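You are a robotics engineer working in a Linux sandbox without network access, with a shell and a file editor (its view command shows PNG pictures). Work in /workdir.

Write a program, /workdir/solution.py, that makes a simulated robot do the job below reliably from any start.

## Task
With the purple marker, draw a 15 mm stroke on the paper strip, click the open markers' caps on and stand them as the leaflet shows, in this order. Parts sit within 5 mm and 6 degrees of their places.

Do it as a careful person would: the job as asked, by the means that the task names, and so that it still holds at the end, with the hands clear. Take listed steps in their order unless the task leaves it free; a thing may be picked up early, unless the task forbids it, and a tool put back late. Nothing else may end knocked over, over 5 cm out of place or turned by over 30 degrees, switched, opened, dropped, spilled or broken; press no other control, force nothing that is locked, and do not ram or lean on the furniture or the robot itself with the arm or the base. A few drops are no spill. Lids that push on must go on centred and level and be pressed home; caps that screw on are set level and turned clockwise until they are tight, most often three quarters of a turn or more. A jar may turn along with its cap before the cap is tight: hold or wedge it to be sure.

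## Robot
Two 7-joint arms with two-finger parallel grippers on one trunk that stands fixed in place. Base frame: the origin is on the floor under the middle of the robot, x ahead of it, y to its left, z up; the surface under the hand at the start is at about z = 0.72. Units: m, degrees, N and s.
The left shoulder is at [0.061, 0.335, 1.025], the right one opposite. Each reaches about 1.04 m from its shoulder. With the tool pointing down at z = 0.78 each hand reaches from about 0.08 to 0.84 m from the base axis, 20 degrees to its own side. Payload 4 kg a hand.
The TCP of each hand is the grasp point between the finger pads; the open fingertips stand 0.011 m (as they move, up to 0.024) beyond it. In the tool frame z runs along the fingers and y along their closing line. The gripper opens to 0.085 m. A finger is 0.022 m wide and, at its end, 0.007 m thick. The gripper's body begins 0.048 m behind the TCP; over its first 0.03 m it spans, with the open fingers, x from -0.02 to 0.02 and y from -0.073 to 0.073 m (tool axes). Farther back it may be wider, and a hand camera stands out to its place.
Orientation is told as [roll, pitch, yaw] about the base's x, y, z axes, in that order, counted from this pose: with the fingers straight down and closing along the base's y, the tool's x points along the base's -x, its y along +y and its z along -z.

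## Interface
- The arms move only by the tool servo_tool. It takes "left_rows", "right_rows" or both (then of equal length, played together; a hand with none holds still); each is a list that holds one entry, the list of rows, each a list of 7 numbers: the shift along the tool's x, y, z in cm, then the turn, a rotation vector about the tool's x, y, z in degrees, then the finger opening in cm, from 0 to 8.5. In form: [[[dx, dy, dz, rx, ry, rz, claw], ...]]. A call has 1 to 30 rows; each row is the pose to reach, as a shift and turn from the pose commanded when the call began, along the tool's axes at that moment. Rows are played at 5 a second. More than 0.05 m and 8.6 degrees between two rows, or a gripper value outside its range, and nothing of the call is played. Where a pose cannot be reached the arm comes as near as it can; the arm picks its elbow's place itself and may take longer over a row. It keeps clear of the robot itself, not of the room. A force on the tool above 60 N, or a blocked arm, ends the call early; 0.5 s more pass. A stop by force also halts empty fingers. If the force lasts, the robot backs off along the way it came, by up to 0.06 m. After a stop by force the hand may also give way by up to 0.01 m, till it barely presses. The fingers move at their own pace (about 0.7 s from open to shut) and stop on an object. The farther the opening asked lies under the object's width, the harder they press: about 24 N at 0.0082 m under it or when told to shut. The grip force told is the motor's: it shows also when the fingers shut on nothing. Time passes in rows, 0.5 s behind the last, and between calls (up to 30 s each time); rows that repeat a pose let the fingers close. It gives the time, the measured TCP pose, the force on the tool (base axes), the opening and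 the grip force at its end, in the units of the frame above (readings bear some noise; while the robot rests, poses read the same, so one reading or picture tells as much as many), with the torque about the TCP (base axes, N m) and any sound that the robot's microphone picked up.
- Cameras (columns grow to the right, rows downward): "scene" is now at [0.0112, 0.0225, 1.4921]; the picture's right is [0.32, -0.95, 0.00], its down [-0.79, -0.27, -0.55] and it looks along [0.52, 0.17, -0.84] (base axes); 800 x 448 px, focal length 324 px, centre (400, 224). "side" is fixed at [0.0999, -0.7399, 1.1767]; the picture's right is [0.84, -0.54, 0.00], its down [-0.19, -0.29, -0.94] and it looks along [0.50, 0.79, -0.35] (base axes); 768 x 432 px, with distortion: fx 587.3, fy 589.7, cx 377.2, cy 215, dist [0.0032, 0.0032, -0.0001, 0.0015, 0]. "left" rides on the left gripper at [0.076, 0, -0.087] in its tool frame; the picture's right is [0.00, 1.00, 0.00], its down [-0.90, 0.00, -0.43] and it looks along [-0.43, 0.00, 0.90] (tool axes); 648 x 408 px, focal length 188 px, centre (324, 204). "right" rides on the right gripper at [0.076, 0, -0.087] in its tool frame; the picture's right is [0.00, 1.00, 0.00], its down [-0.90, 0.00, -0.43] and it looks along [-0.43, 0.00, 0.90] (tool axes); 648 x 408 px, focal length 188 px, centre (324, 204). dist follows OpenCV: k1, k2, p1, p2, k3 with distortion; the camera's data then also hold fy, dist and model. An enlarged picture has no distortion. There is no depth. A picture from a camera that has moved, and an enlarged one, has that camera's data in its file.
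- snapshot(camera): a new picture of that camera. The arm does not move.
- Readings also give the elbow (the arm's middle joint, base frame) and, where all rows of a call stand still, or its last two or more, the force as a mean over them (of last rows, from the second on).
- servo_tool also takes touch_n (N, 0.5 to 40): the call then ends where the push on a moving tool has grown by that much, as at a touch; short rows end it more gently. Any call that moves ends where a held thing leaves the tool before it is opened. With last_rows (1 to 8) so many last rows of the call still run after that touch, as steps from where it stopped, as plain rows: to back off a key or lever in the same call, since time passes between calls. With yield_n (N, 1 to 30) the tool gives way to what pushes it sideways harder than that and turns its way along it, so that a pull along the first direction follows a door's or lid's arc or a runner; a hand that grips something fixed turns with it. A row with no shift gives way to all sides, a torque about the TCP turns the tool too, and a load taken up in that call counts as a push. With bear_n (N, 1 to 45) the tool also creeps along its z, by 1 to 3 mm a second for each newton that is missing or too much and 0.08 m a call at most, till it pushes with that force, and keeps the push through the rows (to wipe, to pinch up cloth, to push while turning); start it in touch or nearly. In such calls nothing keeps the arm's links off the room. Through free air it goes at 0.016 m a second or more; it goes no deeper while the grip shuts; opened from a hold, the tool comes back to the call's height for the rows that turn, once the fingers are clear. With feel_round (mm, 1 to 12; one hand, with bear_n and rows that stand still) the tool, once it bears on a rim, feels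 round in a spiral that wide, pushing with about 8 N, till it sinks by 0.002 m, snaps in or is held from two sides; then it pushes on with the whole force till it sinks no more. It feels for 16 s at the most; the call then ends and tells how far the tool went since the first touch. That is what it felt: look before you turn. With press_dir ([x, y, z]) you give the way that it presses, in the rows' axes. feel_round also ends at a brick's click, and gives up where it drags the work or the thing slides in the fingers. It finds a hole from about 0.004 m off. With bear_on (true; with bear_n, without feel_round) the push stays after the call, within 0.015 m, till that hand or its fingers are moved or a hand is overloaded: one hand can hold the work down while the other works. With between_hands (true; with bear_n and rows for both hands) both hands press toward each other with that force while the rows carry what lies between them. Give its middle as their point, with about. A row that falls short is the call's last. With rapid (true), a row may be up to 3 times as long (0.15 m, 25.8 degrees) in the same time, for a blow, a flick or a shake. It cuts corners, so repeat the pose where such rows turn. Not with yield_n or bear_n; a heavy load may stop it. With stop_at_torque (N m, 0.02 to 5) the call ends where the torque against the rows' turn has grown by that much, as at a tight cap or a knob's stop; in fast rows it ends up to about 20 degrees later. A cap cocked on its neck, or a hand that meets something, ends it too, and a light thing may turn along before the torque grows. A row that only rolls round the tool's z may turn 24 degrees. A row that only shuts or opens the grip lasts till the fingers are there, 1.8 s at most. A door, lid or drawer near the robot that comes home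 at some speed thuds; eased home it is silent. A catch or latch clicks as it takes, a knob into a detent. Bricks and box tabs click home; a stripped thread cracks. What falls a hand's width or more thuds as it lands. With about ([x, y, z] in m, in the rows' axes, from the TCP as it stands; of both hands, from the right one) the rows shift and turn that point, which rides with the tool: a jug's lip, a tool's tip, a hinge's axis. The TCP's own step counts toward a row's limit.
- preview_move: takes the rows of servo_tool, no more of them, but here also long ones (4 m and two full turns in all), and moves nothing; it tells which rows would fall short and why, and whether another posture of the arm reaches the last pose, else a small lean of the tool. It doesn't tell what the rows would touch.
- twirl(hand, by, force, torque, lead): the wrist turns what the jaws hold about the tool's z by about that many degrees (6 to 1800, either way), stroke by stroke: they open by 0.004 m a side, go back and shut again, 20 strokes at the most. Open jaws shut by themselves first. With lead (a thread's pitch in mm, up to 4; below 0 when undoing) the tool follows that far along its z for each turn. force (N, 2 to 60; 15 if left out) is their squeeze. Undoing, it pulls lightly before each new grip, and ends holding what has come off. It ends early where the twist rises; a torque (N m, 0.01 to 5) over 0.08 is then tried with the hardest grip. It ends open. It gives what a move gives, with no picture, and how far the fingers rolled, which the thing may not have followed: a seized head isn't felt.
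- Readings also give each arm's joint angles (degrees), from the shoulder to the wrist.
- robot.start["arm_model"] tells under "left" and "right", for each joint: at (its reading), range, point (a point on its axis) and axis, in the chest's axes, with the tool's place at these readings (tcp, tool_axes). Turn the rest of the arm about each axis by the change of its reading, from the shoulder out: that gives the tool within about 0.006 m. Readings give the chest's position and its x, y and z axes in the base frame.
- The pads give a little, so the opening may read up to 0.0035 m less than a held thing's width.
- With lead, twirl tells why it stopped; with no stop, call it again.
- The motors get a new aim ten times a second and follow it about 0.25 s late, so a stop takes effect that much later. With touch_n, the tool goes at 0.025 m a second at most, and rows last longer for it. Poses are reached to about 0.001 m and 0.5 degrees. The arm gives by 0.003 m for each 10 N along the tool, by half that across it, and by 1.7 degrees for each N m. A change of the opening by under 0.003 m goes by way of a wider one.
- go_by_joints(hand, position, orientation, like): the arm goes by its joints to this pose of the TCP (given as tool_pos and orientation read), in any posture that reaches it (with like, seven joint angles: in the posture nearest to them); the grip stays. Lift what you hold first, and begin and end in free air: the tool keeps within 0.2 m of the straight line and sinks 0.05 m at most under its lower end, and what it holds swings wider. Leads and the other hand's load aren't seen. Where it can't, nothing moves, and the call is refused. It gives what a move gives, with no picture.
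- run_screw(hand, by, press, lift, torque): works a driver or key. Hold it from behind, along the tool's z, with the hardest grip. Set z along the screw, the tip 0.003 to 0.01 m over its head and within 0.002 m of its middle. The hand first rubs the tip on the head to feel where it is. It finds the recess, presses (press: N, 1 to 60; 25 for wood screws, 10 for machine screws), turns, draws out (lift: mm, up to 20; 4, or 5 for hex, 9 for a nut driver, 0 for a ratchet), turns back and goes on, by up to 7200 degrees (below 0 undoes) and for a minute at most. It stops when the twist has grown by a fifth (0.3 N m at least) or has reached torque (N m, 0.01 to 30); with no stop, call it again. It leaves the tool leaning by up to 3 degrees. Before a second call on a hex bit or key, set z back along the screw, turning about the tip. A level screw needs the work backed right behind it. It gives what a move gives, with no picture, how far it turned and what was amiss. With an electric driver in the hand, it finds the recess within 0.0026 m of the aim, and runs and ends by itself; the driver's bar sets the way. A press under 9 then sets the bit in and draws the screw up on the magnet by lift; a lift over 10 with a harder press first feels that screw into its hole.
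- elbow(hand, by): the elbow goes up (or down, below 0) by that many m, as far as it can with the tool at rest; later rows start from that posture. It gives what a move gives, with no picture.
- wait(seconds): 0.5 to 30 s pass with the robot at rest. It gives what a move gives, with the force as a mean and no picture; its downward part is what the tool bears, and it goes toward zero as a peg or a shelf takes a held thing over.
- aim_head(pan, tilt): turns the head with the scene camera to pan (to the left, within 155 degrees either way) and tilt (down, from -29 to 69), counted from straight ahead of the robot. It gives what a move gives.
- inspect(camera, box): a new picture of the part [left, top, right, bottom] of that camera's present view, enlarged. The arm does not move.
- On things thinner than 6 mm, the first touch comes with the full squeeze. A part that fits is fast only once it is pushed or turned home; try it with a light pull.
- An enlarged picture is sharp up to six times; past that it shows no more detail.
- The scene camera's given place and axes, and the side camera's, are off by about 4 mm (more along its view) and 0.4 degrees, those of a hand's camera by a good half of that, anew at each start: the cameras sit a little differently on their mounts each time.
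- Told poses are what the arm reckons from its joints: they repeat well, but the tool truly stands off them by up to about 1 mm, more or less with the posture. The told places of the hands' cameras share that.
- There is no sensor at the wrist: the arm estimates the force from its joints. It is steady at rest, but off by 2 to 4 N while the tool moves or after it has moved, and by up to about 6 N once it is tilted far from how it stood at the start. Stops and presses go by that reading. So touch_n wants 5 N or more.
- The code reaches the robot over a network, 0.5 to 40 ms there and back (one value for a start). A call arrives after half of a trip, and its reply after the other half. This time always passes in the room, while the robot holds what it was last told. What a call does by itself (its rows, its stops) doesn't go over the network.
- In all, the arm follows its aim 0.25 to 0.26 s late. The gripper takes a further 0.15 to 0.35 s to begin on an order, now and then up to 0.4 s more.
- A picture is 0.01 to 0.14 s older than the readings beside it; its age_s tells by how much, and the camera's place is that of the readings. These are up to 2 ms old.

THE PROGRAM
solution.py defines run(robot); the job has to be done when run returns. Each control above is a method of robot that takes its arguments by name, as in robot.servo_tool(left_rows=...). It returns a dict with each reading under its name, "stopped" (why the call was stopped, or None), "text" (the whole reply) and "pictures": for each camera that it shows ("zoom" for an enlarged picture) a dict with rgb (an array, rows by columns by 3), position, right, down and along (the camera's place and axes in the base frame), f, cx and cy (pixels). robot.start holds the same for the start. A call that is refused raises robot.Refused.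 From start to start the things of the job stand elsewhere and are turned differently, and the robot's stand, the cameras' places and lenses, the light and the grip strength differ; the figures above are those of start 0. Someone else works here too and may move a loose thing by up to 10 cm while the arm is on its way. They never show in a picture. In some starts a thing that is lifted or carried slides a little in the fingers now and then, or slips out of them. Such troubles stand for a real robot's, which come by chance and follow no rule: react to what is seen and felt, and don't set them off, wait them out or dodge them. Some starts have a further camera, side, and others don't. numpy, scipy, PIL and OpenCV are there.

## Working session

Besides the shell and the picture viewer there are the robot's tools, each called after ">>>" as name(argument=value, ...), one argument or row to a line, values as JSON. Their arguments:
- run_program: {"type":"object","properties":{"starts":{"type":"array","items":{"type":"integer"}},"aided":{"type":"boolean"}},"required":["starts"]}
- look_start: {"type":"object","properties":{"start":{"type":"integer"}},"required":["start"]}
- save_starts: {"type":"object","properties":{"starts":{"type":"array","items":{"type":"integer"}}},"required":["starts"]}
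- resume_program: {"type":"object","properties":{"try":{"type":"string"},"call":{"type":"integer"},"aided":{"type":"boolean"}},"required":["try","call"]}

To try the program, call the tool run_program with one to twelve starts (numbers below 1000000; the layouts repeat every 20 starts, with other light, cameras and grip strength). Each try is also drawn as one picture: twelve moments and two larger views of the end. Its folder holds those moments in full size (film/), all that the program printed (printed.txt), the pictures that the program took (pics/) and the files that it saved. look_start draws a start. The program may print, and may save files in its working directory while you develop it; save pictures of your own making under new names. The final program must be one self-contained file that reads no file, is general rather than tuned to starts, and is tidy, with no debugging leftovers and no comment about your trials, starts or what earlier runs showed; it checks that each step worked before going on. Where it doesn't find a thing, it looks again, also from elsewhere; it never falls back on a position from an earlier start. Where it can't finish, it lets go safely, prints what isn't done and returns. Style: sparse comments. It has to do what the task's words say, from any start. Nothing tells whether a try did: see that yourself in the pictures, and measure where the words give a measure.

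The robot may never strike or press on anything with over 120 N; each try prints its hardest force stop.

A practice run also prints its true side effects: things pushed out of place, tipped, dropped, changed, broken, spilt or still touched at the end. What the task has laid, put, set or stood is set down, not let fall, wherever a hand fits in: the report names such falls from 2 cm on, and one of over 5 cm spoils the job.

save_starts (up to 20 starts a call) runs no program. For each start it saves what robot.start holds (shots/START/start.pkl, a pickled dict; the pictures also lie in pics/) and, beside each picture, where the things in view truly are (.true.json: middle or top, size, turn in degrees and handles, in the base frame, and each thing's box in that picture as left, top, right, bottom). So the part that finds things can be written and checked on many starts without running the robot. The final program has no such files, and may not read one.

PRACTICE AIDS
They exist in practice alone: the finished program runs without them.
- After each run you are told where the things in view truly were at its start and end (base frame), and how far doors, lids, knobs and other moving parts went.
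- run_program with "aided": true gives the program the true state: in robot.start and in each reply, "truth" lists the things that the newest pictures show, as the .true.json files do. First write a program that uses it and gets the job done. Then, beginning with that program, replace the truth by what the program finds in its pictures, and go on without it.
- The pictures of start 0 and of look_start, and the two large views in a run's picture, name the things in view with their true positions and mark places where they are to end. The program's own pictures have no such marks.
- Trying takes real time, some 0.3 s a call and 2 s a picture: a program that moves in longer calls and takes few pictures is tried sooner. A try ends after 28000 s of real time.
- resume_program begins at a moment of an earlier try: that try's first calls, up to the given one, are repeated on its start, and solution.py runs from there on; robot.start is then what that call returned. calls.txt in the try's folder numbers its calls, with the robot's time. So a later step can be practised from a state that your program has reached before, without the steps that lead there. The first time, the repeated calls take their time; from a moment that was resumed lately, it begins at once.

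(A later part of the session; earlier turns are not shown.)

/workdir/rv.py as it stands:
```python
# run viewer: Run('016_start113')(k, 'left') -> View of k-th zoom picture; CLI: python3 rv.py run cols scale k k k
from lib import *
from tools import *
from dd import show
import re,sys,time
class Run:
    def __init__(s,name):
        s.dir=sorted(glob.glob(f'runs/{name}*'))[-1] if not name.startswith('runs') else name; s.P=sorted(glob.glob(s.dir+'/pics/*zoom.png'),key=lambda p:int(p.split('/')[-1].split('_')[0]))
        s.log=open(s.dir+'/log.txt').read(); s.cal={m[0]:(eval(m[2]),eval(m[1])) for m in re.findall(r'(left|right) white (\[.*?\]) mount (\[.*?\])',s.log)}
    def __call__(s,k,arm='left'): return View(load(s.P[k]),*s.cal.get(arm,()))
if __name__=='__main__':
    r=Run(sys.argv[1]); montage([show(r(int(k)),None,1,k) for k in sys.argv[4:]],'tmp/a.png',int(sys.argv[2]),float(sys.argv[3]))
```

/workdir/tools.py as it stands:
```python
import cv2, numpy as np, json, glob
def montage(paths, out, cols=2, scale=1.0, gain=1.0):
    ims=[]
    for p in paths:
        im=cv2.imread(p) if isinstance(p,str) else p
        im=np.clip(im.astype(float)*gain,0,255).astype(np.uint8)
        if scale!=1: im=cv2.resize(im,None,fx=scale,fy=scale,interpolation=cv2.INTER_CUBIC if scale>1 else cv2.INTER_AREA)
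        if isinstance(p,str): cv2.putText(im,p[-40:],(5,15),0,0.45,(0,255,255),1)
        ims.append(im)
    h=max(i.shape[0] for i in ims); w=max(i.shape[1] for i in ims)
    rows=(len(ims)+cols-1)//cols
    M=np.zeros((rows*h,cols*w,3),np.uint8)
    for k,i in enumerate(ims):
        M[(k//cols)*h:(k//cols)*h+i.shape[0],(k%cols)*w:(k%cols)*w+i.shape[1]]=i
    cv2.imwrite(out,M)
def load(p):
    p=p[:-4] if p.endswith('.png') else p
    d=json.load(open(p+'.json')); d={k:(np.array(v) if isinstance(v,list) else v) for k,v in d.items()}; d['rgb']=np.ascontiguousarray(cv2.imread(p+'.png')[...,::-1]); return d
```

View /workdir/tmp/a.png

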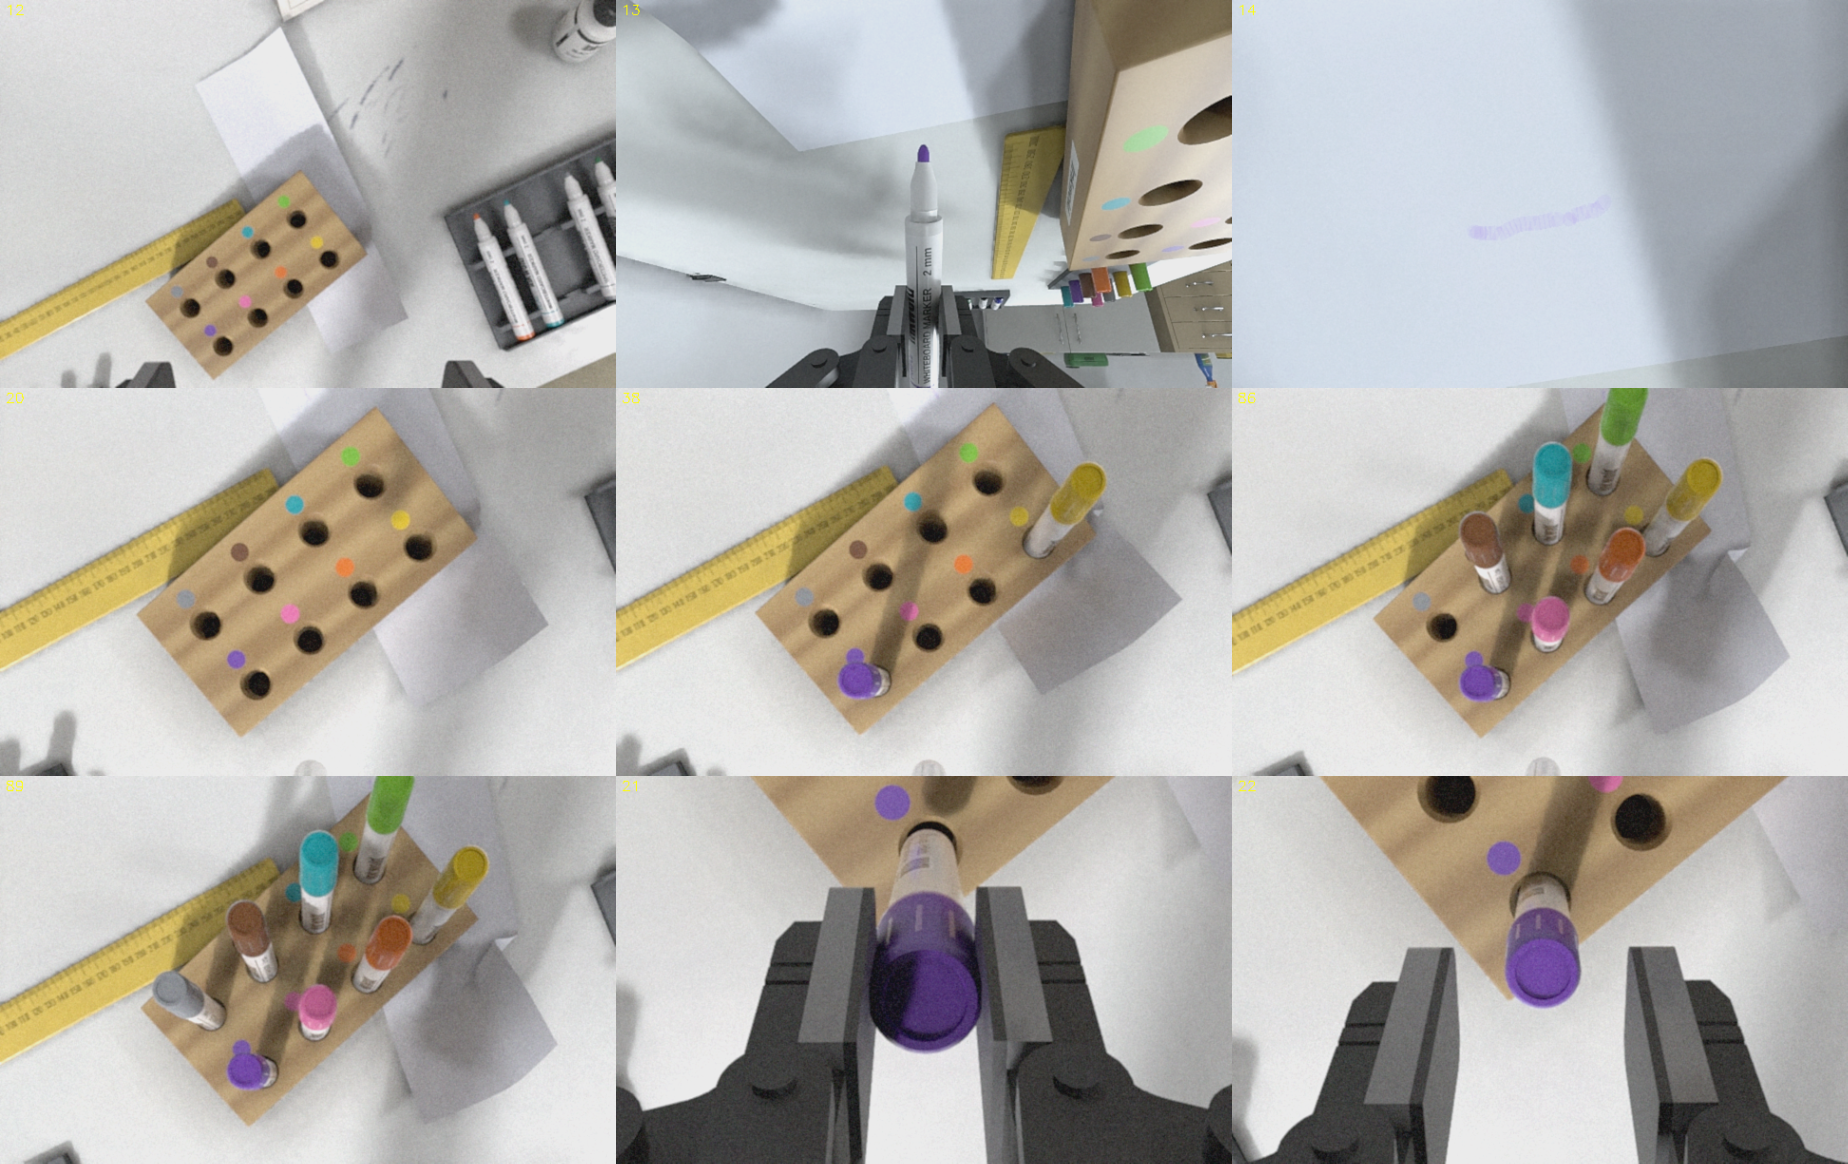

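```bash
cd /workdir && grep -h -i "paper" runs/012_start106/log.txt runs/014*/log.txt runs/013*/log.txt | cut -c1-200 | head; head -20 runs/012_start106/log.txt | cut -c1-200; python3 rv.py 017_start106 4 0.75 20 22 29 30 31 38 47 56 67 76 86 89; grep -E "depth" runs/017_start1*/log.txt | cut -c1-100
```

```text
[-8.5, 21.3, -8.8, 77.7, 3.1, 81.2, 0.1] [28.3, 23.7, 20.4, 74.8, -8.4, 83.0, -8.3]
purple pick True 0.0151 inhand (array([ 8.7, -0. , 16.1]), 0) 0.0151 [-25.4, 90.0, -69.5, 125.1, 30.5, -44.2, 65.4]
  cap True 0.0165 inhand (array([ 0.8, -0.1, 20. ]), 1) 0.0165 marker (array([ 7.7, -1. , 17.8]), 0)
  click False snap [ 0.3 -0.9  5.2] [-2.2 -0.3  1.3] (array([-0.5,  0.5, 76.2]), 1)
  over (array([-0.1,  0.6, 75.4]), 1) 0.0165 in False [  0.3  -0.4 103.2] [-0.6 -1.1 28. ] 0 t 56.6
yellow pick True 0.0151 inhand (array([ 8.2, -0.2, 14.4]), 10) 0.0157 
  cap True 0.0165 inhand (array([ 0.1, -0.8, 21.4]), 1) 0.0165 marker (array([ 8.2,  0.3, 13.5]), 10)
  click False None [ 1.1  1.  13.3] [-0.3  1.  -1.1] (array([  0. ,  64.2, 305.5]), 90)
  over (array([-74.9, -12.1, 296.7]), 90) 0.0165 in True [ 0.4 -0.2 97.5] [-121.1   83.1  -39. ] 90 t 101.8
orange pick True 0.0151 inhand (array([ 9.4, -0.5, 14.9]), 0) 0.0151 
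  cap True 0.0165 inhand (array([ 0.2, -0.2, 20.6]), 1) 0.0165 marker (array([ 8.4, -0.5, 14.9]), 0)
  click False snap [ 0.1 -1.7  8.4] [-1.  -0.4  0.6] (array([-1.1, -1.6, 77.4]), 0)
  over (array([-0.6, -0.3, 75.8]), 0) 0.0165 in False [  1.1  -0.2 102.9] [ 0.1  0.4 27. ] 1 t 143.0
pink pick True 0.0151 inhand (array([ 8.8, -0.3, 16. ]), 1) 0.0151 
  cap True 0.0165 inhand (array([-1.2, -0.1, 20.7]), 1) 0.0165 marker (array([ 8.8, -0.2, 19.6]), 18)
  click True None [-0.3 -2.4  1.5] [-3.3 -2.1  4.9] (array([-145.8,  -64.1,  292.7]), 90)
  over (array([-163.8,  -77.1,  293.9]), 90) 0.0165 in True [-0.2 -0.3 97.8] 
runs/017_start106/log.txt:071/p21 depth 0.03715 [-2.8, 1.0, 2.8]
runs/017_start106/log.txt:109/p30 depth 0.03801 [-1.3, 0.3, 0.6]
runs/017_start106/log.txt:147/p39 depth 0.03796 [-1.0, -0.6, 1.2]
runs/017_start106/log.txt:185/p48 depth 0.03798 [-1.1, 0.4, 1.0]
runs/017_start106/log.txt:223/p57 depth 0.03232 [0.2, -0.9, 0.7]
runs/017_start106/log.txt:266/p68 depth 0.03798 [-0.2, -0.2, 2.5]
runs/017_start106/log.txt:304/p77 depth 0.03828 [0.0, -1.0, 0.4]
runs/017_start106/log.txt:344/p87 depth 0.03732 [-0.5, -0.2, 0.8]
runs/017_start113/log.txt:069/p20 depth 0.03779 [-0.4, -0.8, 1.5]
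runs/017_start113/log.txt:107/p29 depth 0.03752 [-0.5, -1.6, 2.5]
runs/017_start113/log.txt:145/p38 depth 0.03757 [0.9, -1.1, 3.1]
runs/017_start113/log.txt:183/p47 depth 0.0357 [0.8, -0.5, 2.3]
runs/017_start113/log.txt:221/p56 depth 0.03746 [-0.4, -1.3, 2.0]
runs/017_start113/log.txt:259/p65 depth 0.03739 [1.1, -0.1, 2.7]
runs/017_start113/log.txt:367/p99 depth 0.0455 [-2.5, -0.6, 3.4]
```

View /workdir/tmp/a.png

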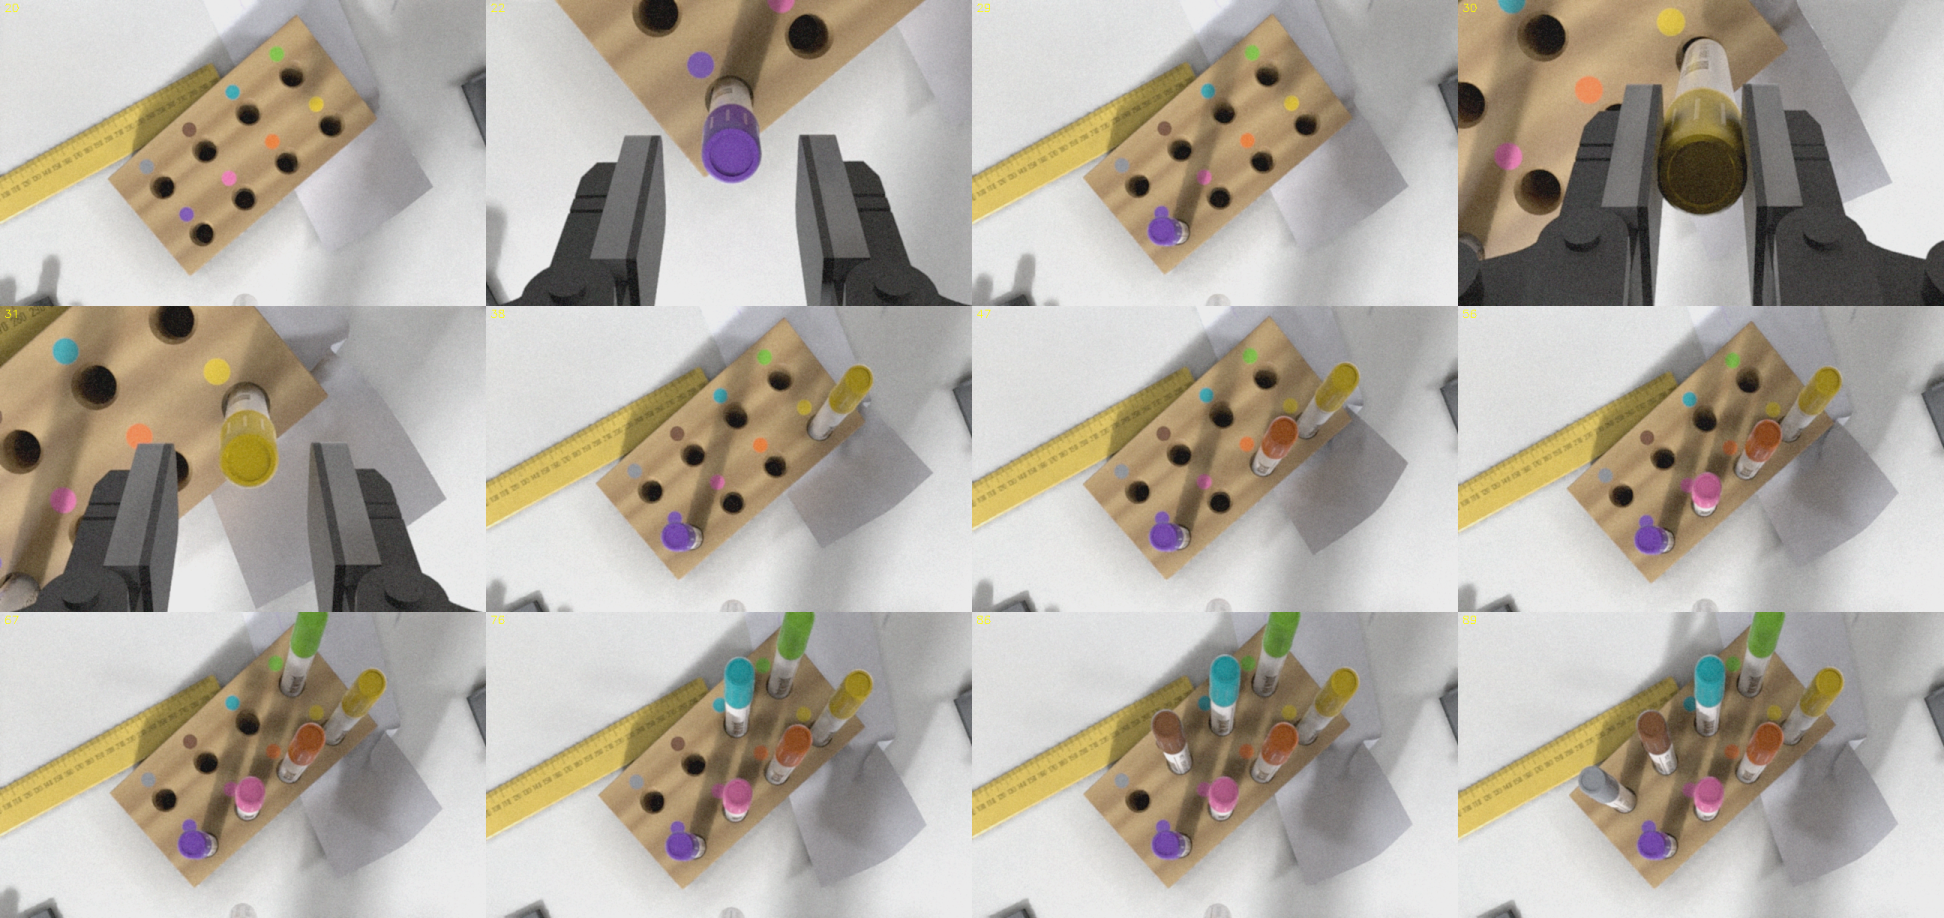

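```bash
cd /workdir && ls && wc -l src/*.py && cat build.sh
```

```text
__pycache__
aided1.py
aided2.py
an1.py
base.py
body.py
build.sh
cal.py
d8.py
dd.py
exp.py
lib.py
pics
runs
rv.py
shots
show.py
solution.py
src
start0
t10.py
t11.py
t12.py
t13.py
t14.py
t2.py
t3.py
t4.py
t5.py
t6.py
t7.py
t8.py
t9.py
t_mount.py
t_ov.py
tmp
tools.py
vw.py
  155 src/a_core.py
   18 src/b0_dev.py
   14 src/b_mount.py
   83 src/c_shapes.py
  205 src/d_find.py
  125 src/f_arm.py
  261 src/g_job.py
  861 total
cd /workdir
cat src/*.py > solution.py
sed "s#^LOG = open('log.txt', 'a')#LOG = open('/dev/null', 'a') if not __import__('os').environ.get('V') else __import__('sys').stdout#" solution.py > lib.py
```

```bash
cd /workdir && cat src/a_core.py src/b0_dev.py src/b_mount.py src/c_shapes.py
```

```text
"""Draw a test stroke with the purple marker, then cap each open marker and stand it behind its dot.

The right hand takes a marker from the tray and offers it nib up. The left hand clicks the cap
on, keeps hold of the cap and lowers the marker into its hole. Lengths in m, angles in degrees.
"""
import itertools
from collections import namedtuple

import cv2
import numpy as np
from scipy.optimize import linear_sum_assignment
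from scipy.spatial.transform import Rotation

TABLE = 0.72
UP = np.array([0.0, 0.0, 1.0])
TOOL_DOWN = np.diag([-1.0, 1.0, -1.0])
CAMERA_AT = np.array([0.0757, 0.0, -0.0872])
CAMERA_AXES = np.array([[0, -0.9028, -0.43], [1, 0, 0], [0, -0.43, 0.9028]])


class Setback(Exception):
    """A step did not work; the job looks again and repeats it."""


def unit(v):
    return v / np.maximum(np.linalg.norm(v, axis=-1, keepdims=True), 1e-9)


def heading(yaw):
    a = np.radians(yaw)
    return np.stack([np.cos(a), np.sin(a), np.zeros_like(a)], -1)


def azimuth(v):
    return float(np.degrees(np.arctan2(v[1], v[0])))


def wrap(angle):
    return (angle + 180) % 360 - 180


def at_height(p, z):
    return np.array([p[0], p[1], z])


def facing(yaw, dip=0.0):
    """Tool axes: fingers down, camera side toward yaw, then tipped so that this side dips."""
    return Rotation.from_euler('ZY', [yaw, dip], degrees=True).as_matrix() @ np.diag([1.0, -1.0, -1.0])


def swing(a, b):
    """The least rotation that takes direction a to direction b."""
    normal = np.cross(a, b)
    return Rotation.from_rotvec(unit(normal) * np.arctan2(np.linalg.norm(normal), a @ b)).as_matrix()


def lines(starts, ends, pieces):
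    """Straight lines cut into runs of four points: (..., line, 3) to (..., run, 4, 3)."""
    t = ((np.arange(pieces)[:, None] + np.linspace(0, 1, 4)) / pieces)[..., None]
    starts, ends = np.asarray(starts)[..., None, None, :], np.asarray(ends)[..., None, None, :]
    runs = starts + t * (ends - starts)
    return runs.reshape(runs.shape[:-4] + (-1, 4, 3))


def arcs(centre, u, v, first=0, last=360, pieces=8):
    """Runs along centre + u cos + v sin."""
    a = np.radians(first + (last - first) * (np.arange(pieces)[:, None] + np.linspace(0, 1, 4)) / pieces)[..., None]
    centre, u, v = (np.asarray(x)[..., None, None, :] for x in (centre, u, v))
    return centre + u * np.cos(a) + v * np.sin(a)


def fit(score, start, step, reach, width, tries=3):
    """Maximise score(poses, edge width): a grid around start, then a shrinking cloud around its best cells."""
    cells = np.array(list(itertools.product(*[range(-r, r + 1) for r in reach])))
    values = np.concatenate([score(start + cells[k:k + 3000] * step, width) for k in range(0, len(cells), 3000)])
    draws = np.random.default_rng(0).standard_normal((9, 20 * len(step), len(step)))
    found = []
    for _ in range(tries):
        cell = cells[np.argmax(values)]
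        values[np.abs(cells - cell).max(1) <= 1] = -9
        spread = 0.6 * np.eye(len(step))
        for draw, band in zip(draws, np.geomspace(0.8, 0.3, len(draws))):
            cloud = cell + np.vstack([0 * draw[:1], draw, -draw]) @ spread.T
            value = score(start + cloud * step, width * band)
            best = cloud[np.argsort(-value)[:len(cloud) // 8]]
            spread = np.linalg.cholesky(0.8 * (best - cell).T @ (best - cell) / len(best) + 0.2 * spread @ spread.T)
            cell = best.mean(0)
        found.append((start + cell * step, float(value.max())))
    return max(found, key=lambda pair: pair[1])


class View:
    """A hand camera's picture; mount is the camera's shift in its own axes."""

    def __init__(self, picture, mount=(0, 0, 0), white=(1, 1, 1)):
        self.axes = np.stack([picture['right'], picture['down'], picture['along']], 1)
        self.tool = Rotation.from_matrix(self.axes @ CAMERA_AXES.T).as_matrix()
        self.tcp = picture['position'] - self.tool @ CAMERA_AT
        self.origin = picture['position'] + self.axes @ np.asarray(mount, float)
        self.f, self.centre = picture['f'], np.array([picture['cx'], picture['cy']])
        self.size = np.array(picture['rgb'].shape[1::-1])
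        self.rgb = (picture['rgb'].astype(np.float32) + 4) / np.float32(white)
        self.rgb /= np.percentile(self.rgb[::4, ::4].mean(-1), 90)
        self.raw, self.blurs = picture['rgb'], {}

    def white_of_table(self):
        pixels = self.raw[::3, ::3].reshape(-1, 3) + 4.0
        pixels = pixels[pixels.max(1) < 250]
        bright = pixels[pixels.sum(1) > 0.7 * np.percentile(pixels.sum(1), 90)]
        return np.median(bright / bright.mean(1, keepdims=True), 0)

    def log(self, blur):
        blur = round(min(max(blur, 0.6), 4), 1)
        if blur not in self.blurs:
            self.blurs[blur] = np.log(cv2.GaussianBlur(self.rgb, (0, 0), blur))
        return self.blurs[blur]

    def project(self, points):
        d = ((points - self.origin) @ self.axes).astype(np.float32)
        return np.float32(self.centre) + np.float32(self.f) * d[..., :2] / np.maximum(d[..., 2:], 1e-3)

    def holds(self, uv):
        return np.all((uv > 2) & (uv < self.size - 2), axis=-1)

    def shows(self, points):
        """Whether points are in the picture and not behind the hand."""
        eye, sight = (self.origin - self.tcp) @ self.tool, (points - self.origin) @ self.tool
        x, y, _ = np.moveaxis(eye + sight * (0.015 - eye[2]) / np.maximum(sight[..., 2:], 1e-3), -1, 0)
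        return self.holds(self.project(points)) & ((x > 0.013) | (np.abs(y) > 0.035 - x))

    def pick(self, uv, blur):
        flat = np.clip(uv.reshape(-1, 2) - 0.5, -9, 2000).astype(np.float32)
        out = cv2.remap(self.log(blur), np.resize(flat, (-(-len(flat) // 1024), 1024, 2)), None,
                        cv2.INTER_LINEAR, borderMode=cv2.BORDER_REPLICATE)
        return out.reshape(-1, 3)[:len(flat)].reshape(uv.shape[:-1] + (3,))

    def colours(self, points, blur=1.0):
        """Log colours relative to white."""
        return self.pick(self.project(points), blur)

    def pixels(self, length, points):
        depth = (np.reshape(points, (-1, 3))[::7] - self.origin) @ self.axes[:, 2]
        return length * self.f / max(float(depth.mean()), 0.03)

    def edges(self, runs, width):
        """How clearly each run lies on an edge of the picture, from 0 to 1."""
        pixels = max(self.pixels(width, runs), 1.0)
        uv = self.project(runs)
        middle = (uv[..., 1:, :] + uv[..., :-1, :]) / 2
        across = unit(np.diff(uv, axis=-2))[..., ::-1] * np.float32([pixels, -pixels])
        step = (self.pick(middle + across, 0.6 * pixels) - self.pick(middle - across, 0.6 * pixels)).mean(-2)
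        step = np.linalg.norm(step, axis=-1)
        return step / (step + 0.35) * self.holds(middle[..., 1, :])


LOG = open('log.txt', 'a')  #DEV
CALLS = [0, -1]  #DEV
def note(*a):  #DEV
    def f(x):  #DEV
        if isinstance(x, Pose): return '(%s %s)' % (f(x.foot), np.round(x.axis, 3))  #DEV
        if isinstance(x, np.ndarray) and x.shape in ((3,), (4,)) and np.abs(x[:3]).max() < 1.5: return str(np.round(x * [1000, 1000, 1000, 1][:len(x)], 1))  #DEV
        return '%.4g' % x if isinstance(x, (float, np.floating)) else str(x)  #DEV
    print('%03d/p%d' % tuple(CALLS), *map(f, a), file=LOG, flush=True)  #DEV
def keep(tag, im): cv2.imwrite('my_%03d_%s.png' % (CALLS[0], tag), np.uint8(im))  #DEV
np.set_printoptions(suppress=True, linewidth=200, precision=3)  #DEV
class Counted:  #DEV
    def __init__(s, robot): s.r, s.start, s.Refused = robot, robot.start, robot.Refused  #DEV
    def __getattr__(s, k):  #DEV
        def call(**kw):  #DEV
            r = getattr(s.r, k)(**kw); CALLS[0] += 1; CALLS[1] += k == 'inspect'  #DEV
            if r.get('stopped') or r.get('heard'): note('  >>', k, 't', r.get('t'), r.get('stopped'), r.get('heard'))  #DEV
            return r  #DEV
        return call  #DEV
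def fit_mount(view, gap):
    """The camera's true shift on its mount, from a view of the edges of its own open pads."""
    long = np.array([[(11, 1.3, -25), (11, 1.3, 5)], [(11, 6.5, -25), (11, 6.5, 5)],
                     [(-11, 0, -25), (-11, 0, 5)], [(-7, 0, 11), (7, 0, 11)]])
    short = np.array([[(10, 1.5, 9), (10, 6, 9)], [(11, 2, -26.4), (11, 6, -26.4)]])
    pad = np.vstack([lines(long[:, 0], long[:, 1], 4), lines(short[:, 0], short[:, 1], 3)]) / 1000 + [0, gap / 2, 0]
    runs = view.tcp + np.vstack([pad, pad * [1, -1, 1]]) @ view.tool.T

    def score(shifts, width):
        return view.edges(runs - (shifts @ view.axes.T)[:, None, None], width).mean(-1)

    return fit(score, np.zeros(3), [0.001, 0.001, 0.0015], [7, 7, 7], 0.0007)


Pose = namedtuple('Pose', 'foot axis')


class Shape:
    """A round thing's outline, in mm from its foot along its axis.

    sides: (from, radius, to, radius, pieces); rims: (at, radius, the way its face looks or 0, pieces).
    """

    def __init__(self, sides, rims):
        runs, looks = [], []
        for s0, r0, s1, r1, pieces in sides:
            runs += list(lines([(s0, r0, 0), (s0, -r0, 0)], [(s1, r1, 0), (s1, -r1, 0)], pieces))
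            looks += [0] * 2 * pieces
        for s, r, face, pieces in rims:
            runs += list(arcs((s, 0, 0), (0, r, 0), (0, 0, r), 0, 180 + 180 * abs(face), pieces * (1 + abs(face))))
            looks += [0] * pieces + [face] * pieces * abs(face)
        self.runs, self.looks = np.array(runs) / 1000, np.array(looks)
        self.length = self.runs[..., 0].max()

    def outline(self, view, pose):
        """The runs as this view would see them, and which of them face it."""
        eye = view.origin - pose.foot
        side = unit(np.cross(eye, pose.axis))
        frame = np.stack([np.broadcast_to(pose.axis, side.shape), side, np.cross(pose.axis, side)], -2)
        runs = (self.runs.reshape(-1, 3) @ frame).reshape(frame.shape[:-2] + self.runs.shape) + pose.foot[..., None, None, :]
        return runs, self.looks * (np.sum(eye * pose.axis, -1)[..., None] - self.runs[:, 0, 0]) >= 0

    def match(self, view, pose, width):
        runs, shown = self.outline(view, pose)
        return (view.edges(runs, width) * shown).sum(-1) / shown.sum(-1)


class Hanging(Shape):
    """Seen from above, a white barrel's foot is the one edge with much more blue inside than outside."""

    def match(self, view, pose, width):
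        rim = pose.foot + 0.008 * np.cross(pose.axis, unit(np.cross(view.origin - pose.foot, pose.axis)))
        rise = view.colours(rim + 0.004 * pose.axis, 2) - view.colours(rim - 0.004 * pose.axis, 2)
        return super().match(view, pose, width) + 0.1 * (np.tanh(rise[..., 2] / 0.25) - 1)


MARKER = Shape([(3, 8, 101, 8, 6), (108, 5.5, 116, 5.5, 1), (117.3, 5.5, 126, 2.7, 1), (126.3, 2.25, 130, 2, 1), (130.4, 1.6, 132, 0.2, 1)],
               [(0.2, 7.7, -1, 2), (4.5, 8, 0, 2), (104.3, 7.8, 1, 2), (126, 2.4, 0, 1)])
MARKER_TOP = Shape([(80, 8, 103, 8, 1), (108, 5.5, 116, 5.5, 1), (126.3, 2.25, 131, 1.7, 1)],
                   [(104, 7.9, 1, 4), (116, 5.5, 1, 3), (126, 2.3, 0, 2)])
CAP = Shape([(1, 8.5, 32, 7.65, 2)], [(0, 8.5, -1, 4), (34, 7.3, 1, 4), (34, 5.6, 1, 3)])
CAP_MOUTH = Shape([(1, 8.5, 13, 8.2, 3)], [(0, 8.5, -1, 3)])
CAPPED = Hanging([(2, 8, 100, 8, 4), (105, 8.5, 136, 7.65, 1)], [(0.2, 7.8, -1, 6), (104, 8.5, 0, 4), (138, 7.3, 1, 3), (138, 5.6, 1, 2)])
PADS = np.array([0, 0, 0.014])


def in_room(grip, tcp, axes):
    return Pose(tcp + grip.foot @ axes.T, grip.axis @ axes.T)


def slid(grip, change):
    """The grip after a slide along the axis, across it, toward a pad, and a pivot between the pads."""
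    along, across, aside, pivot = np.moveaxis(change, -1, 0)[..., None]
    y, cos, sin = np.array([0.0, 1.0, 0.0]), np.cos(np.radians(pivot)), np.sin(np.radians(pivot))
    axis, lever = (v * cos + np.cross(y, v) * sin for v in (grip.axis, grip.foot - PADS))
    return Pose(PADS + lever + along * axis + across * np.cross(y, axis) + aside * y, axis)


def fit_grip(grip, step, reach, shape, view, other_shape=None, other_view=None):
    """How a thing sits in the fingers, from the hand's own view and perhaps the other hand's."""
    def score(changes, width):
        own = changes[:, :4]
        value = shape.match(view, in_room(slid(grip, own), view.tcp, view.tool), width)
        if other_view is not None:
            # The two arms disagree a little about where they are.
            other = own + changes[:, 4:] @ np.eye(2, 4, 1)
            value = (value + other_shape.match(other_view, in_room(slid(grip, other), view.tcp, view.tool), width)) / 2
        return value - np.log1p((changes / usual) ** 2).sum(1) * 0.01

    count = 4 if other_view is None else 6
    usual = np.array([0.004, 0.0015, 0.0005, 2.5, 0.001, 0.0015])[:count]
    change, value = fit(score, np.zeros(count), np.array([*step, 0.0008, 0.001])[:count], [*reach, 0, 1][:count], 0.0008, tries=4)
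    if other_view is not None:
        change[1] += change[4]
    return slid(grip, change[:4]), value
```

```bash
cd /workdir && cat src/d_find.py
```

```text
CELL = 0.002
# Cap, nib and dot, in percent of white.
PAINT = {'purple': [(37, 21, 62), (30, 18, 48), (49, 32, 73)], 'yellow': [(92, 75, 6), (81, 66, 14), (105, 88, 28)],
         'orange': [(77, 33, 6), (55, 24, 9), (105, 54, 26)], 'pink': [(100, 53, 75), (73, 31, 50), (105, 50, 75)],
         'lime': [(42, 72, 18), (15, 37, 23), (60, 90, 32)], 'teal': [(14, 59, 64), (10, 35, 36), (32, 70, 73)],
         'brown': [(31, 18, 10), (28, 18, 14), (49, 34, 25)], 'grey': [(51, 52, 55), (38, 39, 41), (58, 58, 59)]}
CAP_PAINT, NIB_PAINT, DOT_PAINT = (dict(zip(PAINT, np.array(column) / 100)) for column in zip(*PAINT.values()))
BAMBOO = np.array([0.8, 0.64, 0.43])

HOLES = np.array([(x, y, 0) for y in (29, -17) for x in (63, 21, -21, -63)]) / 1000
DOTS = HOLES - [0, 0.0185, 0]
CORNERS = np.array([(92, 48, 0), (-92, 48, 0), (-92, -48, 0), (92, -48, 0)]) / 1000
STAND_TOP, PAPER_TOP = TABLE + 0.0465, TABLE + 0.001
STAND_EDGES = np.vstack([*arcs(DOTS, (0.0055, 0, 0), (0, 0.0055, 0), pieces=4),
                         *arcs(HOLES - 0.0014 * UP, (0.0085, 0, 0), (0, 0.0085, 0), pieces=4),
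                         lines(CORNERS, np.roll(CORNERS, 1, 0), 4)])


def placed(place, points):
    """A thing's points in the room; a place is x, y, z and yaw."""
    frame = np.stack([heading(place[..., 3]), heading(place[..., 3] + 90), 0 * place[..., :3] + UP], -2)
    return (points.reshape(-1, 3) @ frame + place[..., None, :3]).reshape(place.shape[:-1] + points.shape)


def unlike(colours, paint):
    """How far log colours are from a paint; shade counts less than hue."""
    d = np.log((np.exp(colours) + 0.05) / (paint + 0.05))
    shade = d.mean(-1, keepdims=True)
    return np.sqrt(np.sum((d - shade) ** 2, -1) + 0.3 * shade[..., 0] ** 2)


def likest(colour, paints):
    return min(paints, key=lambda name: unlike(colour, paints[name]))


def named(things, colours, paints, limit):
    """Give each paint to one thing at most."""
    if not things:
        return {}
    cost = np.minimum([unlike(np.array(colours), paint) for paint in paints.values()], limit)
    return {list(paints)[k]: things[i] for k, i in zip(*linear_sum_assignment(cost)) if cost[k, i] < limit}


def level_grid(centre, radius, cell=CELL):
    steps = np.arange(-radius, radius, cell)
    return centre + np.stack(np.meshgrid(steps, steps, [0.0], indexing='ij'), -1)[:, :, 0]


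def peaks(values, count):
    """The cells of the highest local maxima."""
    cells = np.argwhere(values == cv2.dilate(values, np.ones((9, 9))))
    return [tuple(cell) for cell in cells[np.argsort(-values[tuple(cells.T)])[:count]]]


def sweep(grid, layers, points, layer_of, count):
    """The best places for a flat pattern whose points each read one of the layers."""
    size, pad, yaws = len(grid), int(np.linalg.norm(points, axis=1).max() / CELL) + 2, np.arange(-180, 180, 3)
    layers = np.pad(np.float32(layers), [(0, 0), (pad, pad), (pad, pad)])
    totals = []
    for yaw in yaws:
        cells = pad + np.rint(placed(np.array([0, 0, 0, yaw]), points) / CELL).astype(int)
        totals.append(sum(layers[k, i:i + size, j:j + size] for k, (i, j, _) in zip(layer_of(yaw), cells)))
    totals = np.array(totals)
    return [np.append(grid[cell], yaws[np.argmax(totals[(..., *cell)])]) for cell in peaks(totals.max(0), count)]


def sweep_edges(view, centre, radius, runs, count):
    """Likely places of an outline that lies flat at the height of centre."""
    grid, half = level_grid(centre, radius), 0.003 * heading(np.arange(0, 180, 15))
    layers = [view.edges(grid[:, :, None] + dash, CELL) for dash in lines(-half, half, 1)]
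    slopes = np.array([azimuth(run[-1] - run[0]) for run in runs])
    return sweep(grid, layers, runs[:, 1:3].mean(1), lambda yaw: np.rint((slopes + yaw) / 15).astype(int) % 12, count)


def fit_stand(view, stand):
    runs = STAND_EDGES[view.shows(placed(stand, STAND_EDGES[:, 1]))]
    if len(runs) < 12:
        return stand, 0.0

    def score(places, width):
        odd = ((places[:, 2] - STAND_TOP) / 0.002) ** 2 + np.log1p((places[:, 3] - stand[3]) ** 2)
        return view.edges(placed(places, runs), width).mean(-1) - 0.01 * odd

    return fit(score, stand, np.array([0.0015, 0.0015, 0.001, 1.5]), [3, 3, 0, 2], 0.0015, tries=2)


def find_stand(view, centre, radius, names):
    between = np.vstack([HOLES, DOTS])[:, None] + [(0.019, 0, 0), (-0.019, 0, 0)]
    found = []
    for stand in sweep_edges(view, at_height(centre, STAND_TOP), radius, STAND_EDGES, 8):
        if np.mean(unlike(view.colours(placed(stand, between)), BAMBOO) < 0.3) > 0.5:
            # Turned half round, the holes nearly fall on the dots.
            found += [fit_stand(view, stand), fit_stand(view, np.append(placed(stand, DOTS[0] + HOLES[7]), stand[3] + 180))]
    stand, score = max(found, key=lambda pair: pair[1], default=(None, 0))
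    note('stand', stand, [round(f[1], 2) for f in found])  #DEV
    return {'stand': stand} if score > 0.4 else {}


def lying(place, length):
    return Pose(place[..., :3] - length / 2 * heading(place[..., 3]), heading(place[..., 3]))


def fit_lying(view, shape, place, reach):
    def score(places, width):
        return shape.match(view, lying(places, shape.length), width) - 0.01 * np.log1p(((places[:, 2] - place[2]) / 0.002) ** 2)

    return fit(score, place, np.array([0.0015, 0.0015, 0.002, 1.0]), reach, 0.0012, tries=2)


def paint_on(view, pose, along, radius):
    """The colours on the side of a round thing that faces the camera."""
    points = pose.foot + np.reshape(along, (-1, 1)) * pose.axis
    points = points + radius * np.cross(pose.axis, unit(np.cross(view.origin - points, pose.axis)))
    return view.colours(points, view.pixels(0.0007, points))


def nib_paint(view, pose):
    return paint_on(view, pose, 0.1285, 0.001)[0]


def find_markers(view, centre, radius, names):
    places, colours = [], []
    flat = MARKER.runs * [1, 1, 0] - [MARKER.length / 2, 0, 0]
    for place in sweep_edges(view, at_height(centre, TABLE + 0.018), radius, flat, 30):
        if np.percentile(paint_on(view, lying(place, MARKER.length), np.arange(0.01, 0.12, 0.003), 0.008).mean(1), 30) > -1.0:
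            place, score = fit_lying(view, MARKER, place, [2, 1, 0, 1])
            if score > 0.62 and all(np.linalg.norm(place[:3] - other[:3]) > 0.01 for other in places):
                places.append(place)
                colours.append(nib_paint(view, lying(place, MARKER.length)))
                note(' marker', place, round(score, 2), likest(colours[-1], NIB_PAINT), round(float(unlike(colours[-1], NIB_PAINT[likest(colours[-1], NIB_PAINT)])), 2))  #DEV
    return named(places, colours, {name: NIB_PAINT[name] for name in names}, 0.5)


def fit_upright(view, shape, foot, reach):
    def score(spots, width):
        return shape.match(view, Pose(np.column_stack([spots, np.full(len(spots), foot[2])]), UP), width)

    spot, value = fit(score, foot[:2], np.array([0.001, 0.001]), [reach, reach], 0.001, tries=2)
    return at_height(spot, foot[2]), value


def top_paint(view, tops):
    points = tops[..., None, :] + 0.003 * heading(np.arange(0, 360, 72))
    return np.median(view.colours(points, view.pixels(0.001, points)), -2)


def roundness(view, tops, width):
    """How clearly the weaker part of a cap top's rim shows."""
    rim = arcs(tops, (0.0074, 0, 0), (0, 0.0074, 0))
    return np.sort(view.edges(rim, width), -1)[..., :5].mean(-1)


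def find_caps(view, centre, radius, names):
    tops = level_grid(at_height(centre, TABLE + 0.008 + CAP.length), radius)
    outline = np.float32([roundness(view, row, 0.0015) + CAP.match(view, Pose(row - CAP.length * UP, UP), 0.0015) for row in tops]) / 2
    paint = top_paint(view, tops)
    found = {}
    for name in names:
        tries = []
        for cell in peaks(np.float32(outline - 0.5 * unlike(paint, CAP_PAINT[name])), 4):
            foot, score = fit_upright(view, CAP, tops[cell] - CAP.length * UP, 4)
            top = foot + CAP.length * UP
            colour = top_paint(view, top)
            if likest(colour, CAP_PAINT) == name:
                tries.append(((score + roundness(view, top, 0.0008)) / 2 - 0.3 * unlike(colour, CAP_PAINT[name]), foot))
        score, foot = max(tries, key=lambda pair: pair[0], default=(0, None))
        note(name, 'cap', [round(float(t[0]), 2) for t in tries], foot)  #DEV
        if score > 0.3:
            found[name] = foot
    return found


def paper_likeness(view, points):
    """From 0 to 1; paper is a shade bluer than the table."""
    colours = view.colours(points, view.pixels(0.002, points))
    light = view.shows(points) & (colours.mean(-1) > -1.0) & (np.ptp(colours, axis=-1) < 0.15)
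    return light * np.clip((colours[..., 2] - colours[..., 1] - 0.015) / 0.035, 0, 1)


def find_paper(view, centre, radius, names):
    grid = level_grid(at_height(centre, PAPER_TOP), radius)
    along = np.linspace(-0.14, 0.14, 15)
    inside = np.array([(x, y, 0) for x in along for y in (-0.04, 0, 0.04)])
    outside = np.array([(x, y, 0) for x in along for y in (-0.054, 0.054)] + [(x, y, 0) for x in (-0.156, 0.156) for y in (-0.03, 0, 0.03)])
    blue = paper_likeness(view, grid)
    paper = sweep(grid, [blue, -blue], np.vstack([inside, outside]), lambda yaw: [0] * len(inside) + [1] * len(outside), 1)[0]
    paper[3] = (paper[3] + 90) % 180 - 90
    contrast = paper_likeness(view, placed(paper, inside)).mean() - paper_likeness(view, placed(paper, outside)).mean()
    note('paper', paper, contrast)  #DEV
    return {'paper': paper} if contrast > 0.3 else {}


def inked(view, middle, yaw):
    """The length of the purple line that runs along yaw through middle."""
    cell = 0.00025
    points = placed(np.append(middle, yaw), level_grid(np.zeros(3), 0.018, cell)[:, 40:-40])
    colours = view.colours(points, view.pixels(0.0003, points))
    tint = colours @ np.float32([0.5, -1, 0.5])
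    tint -= np.median(tint)
    count, _, boxes, _ = cv2.connectedComponentsWithStats(np.uint8(tint > max(0.03, 0.5 * np.percentile(tint, 98))))
    keep('ink', np.clip(tint * 1500, 0, 255))  #DEV
    note('ink tint', np.percentile(tint, [5, 95, 98, 100]), boxes[1:])  #DEV
    return max(boxes[1:, cv2.CC_STAT_HEIGHT], default=0) * cell
```

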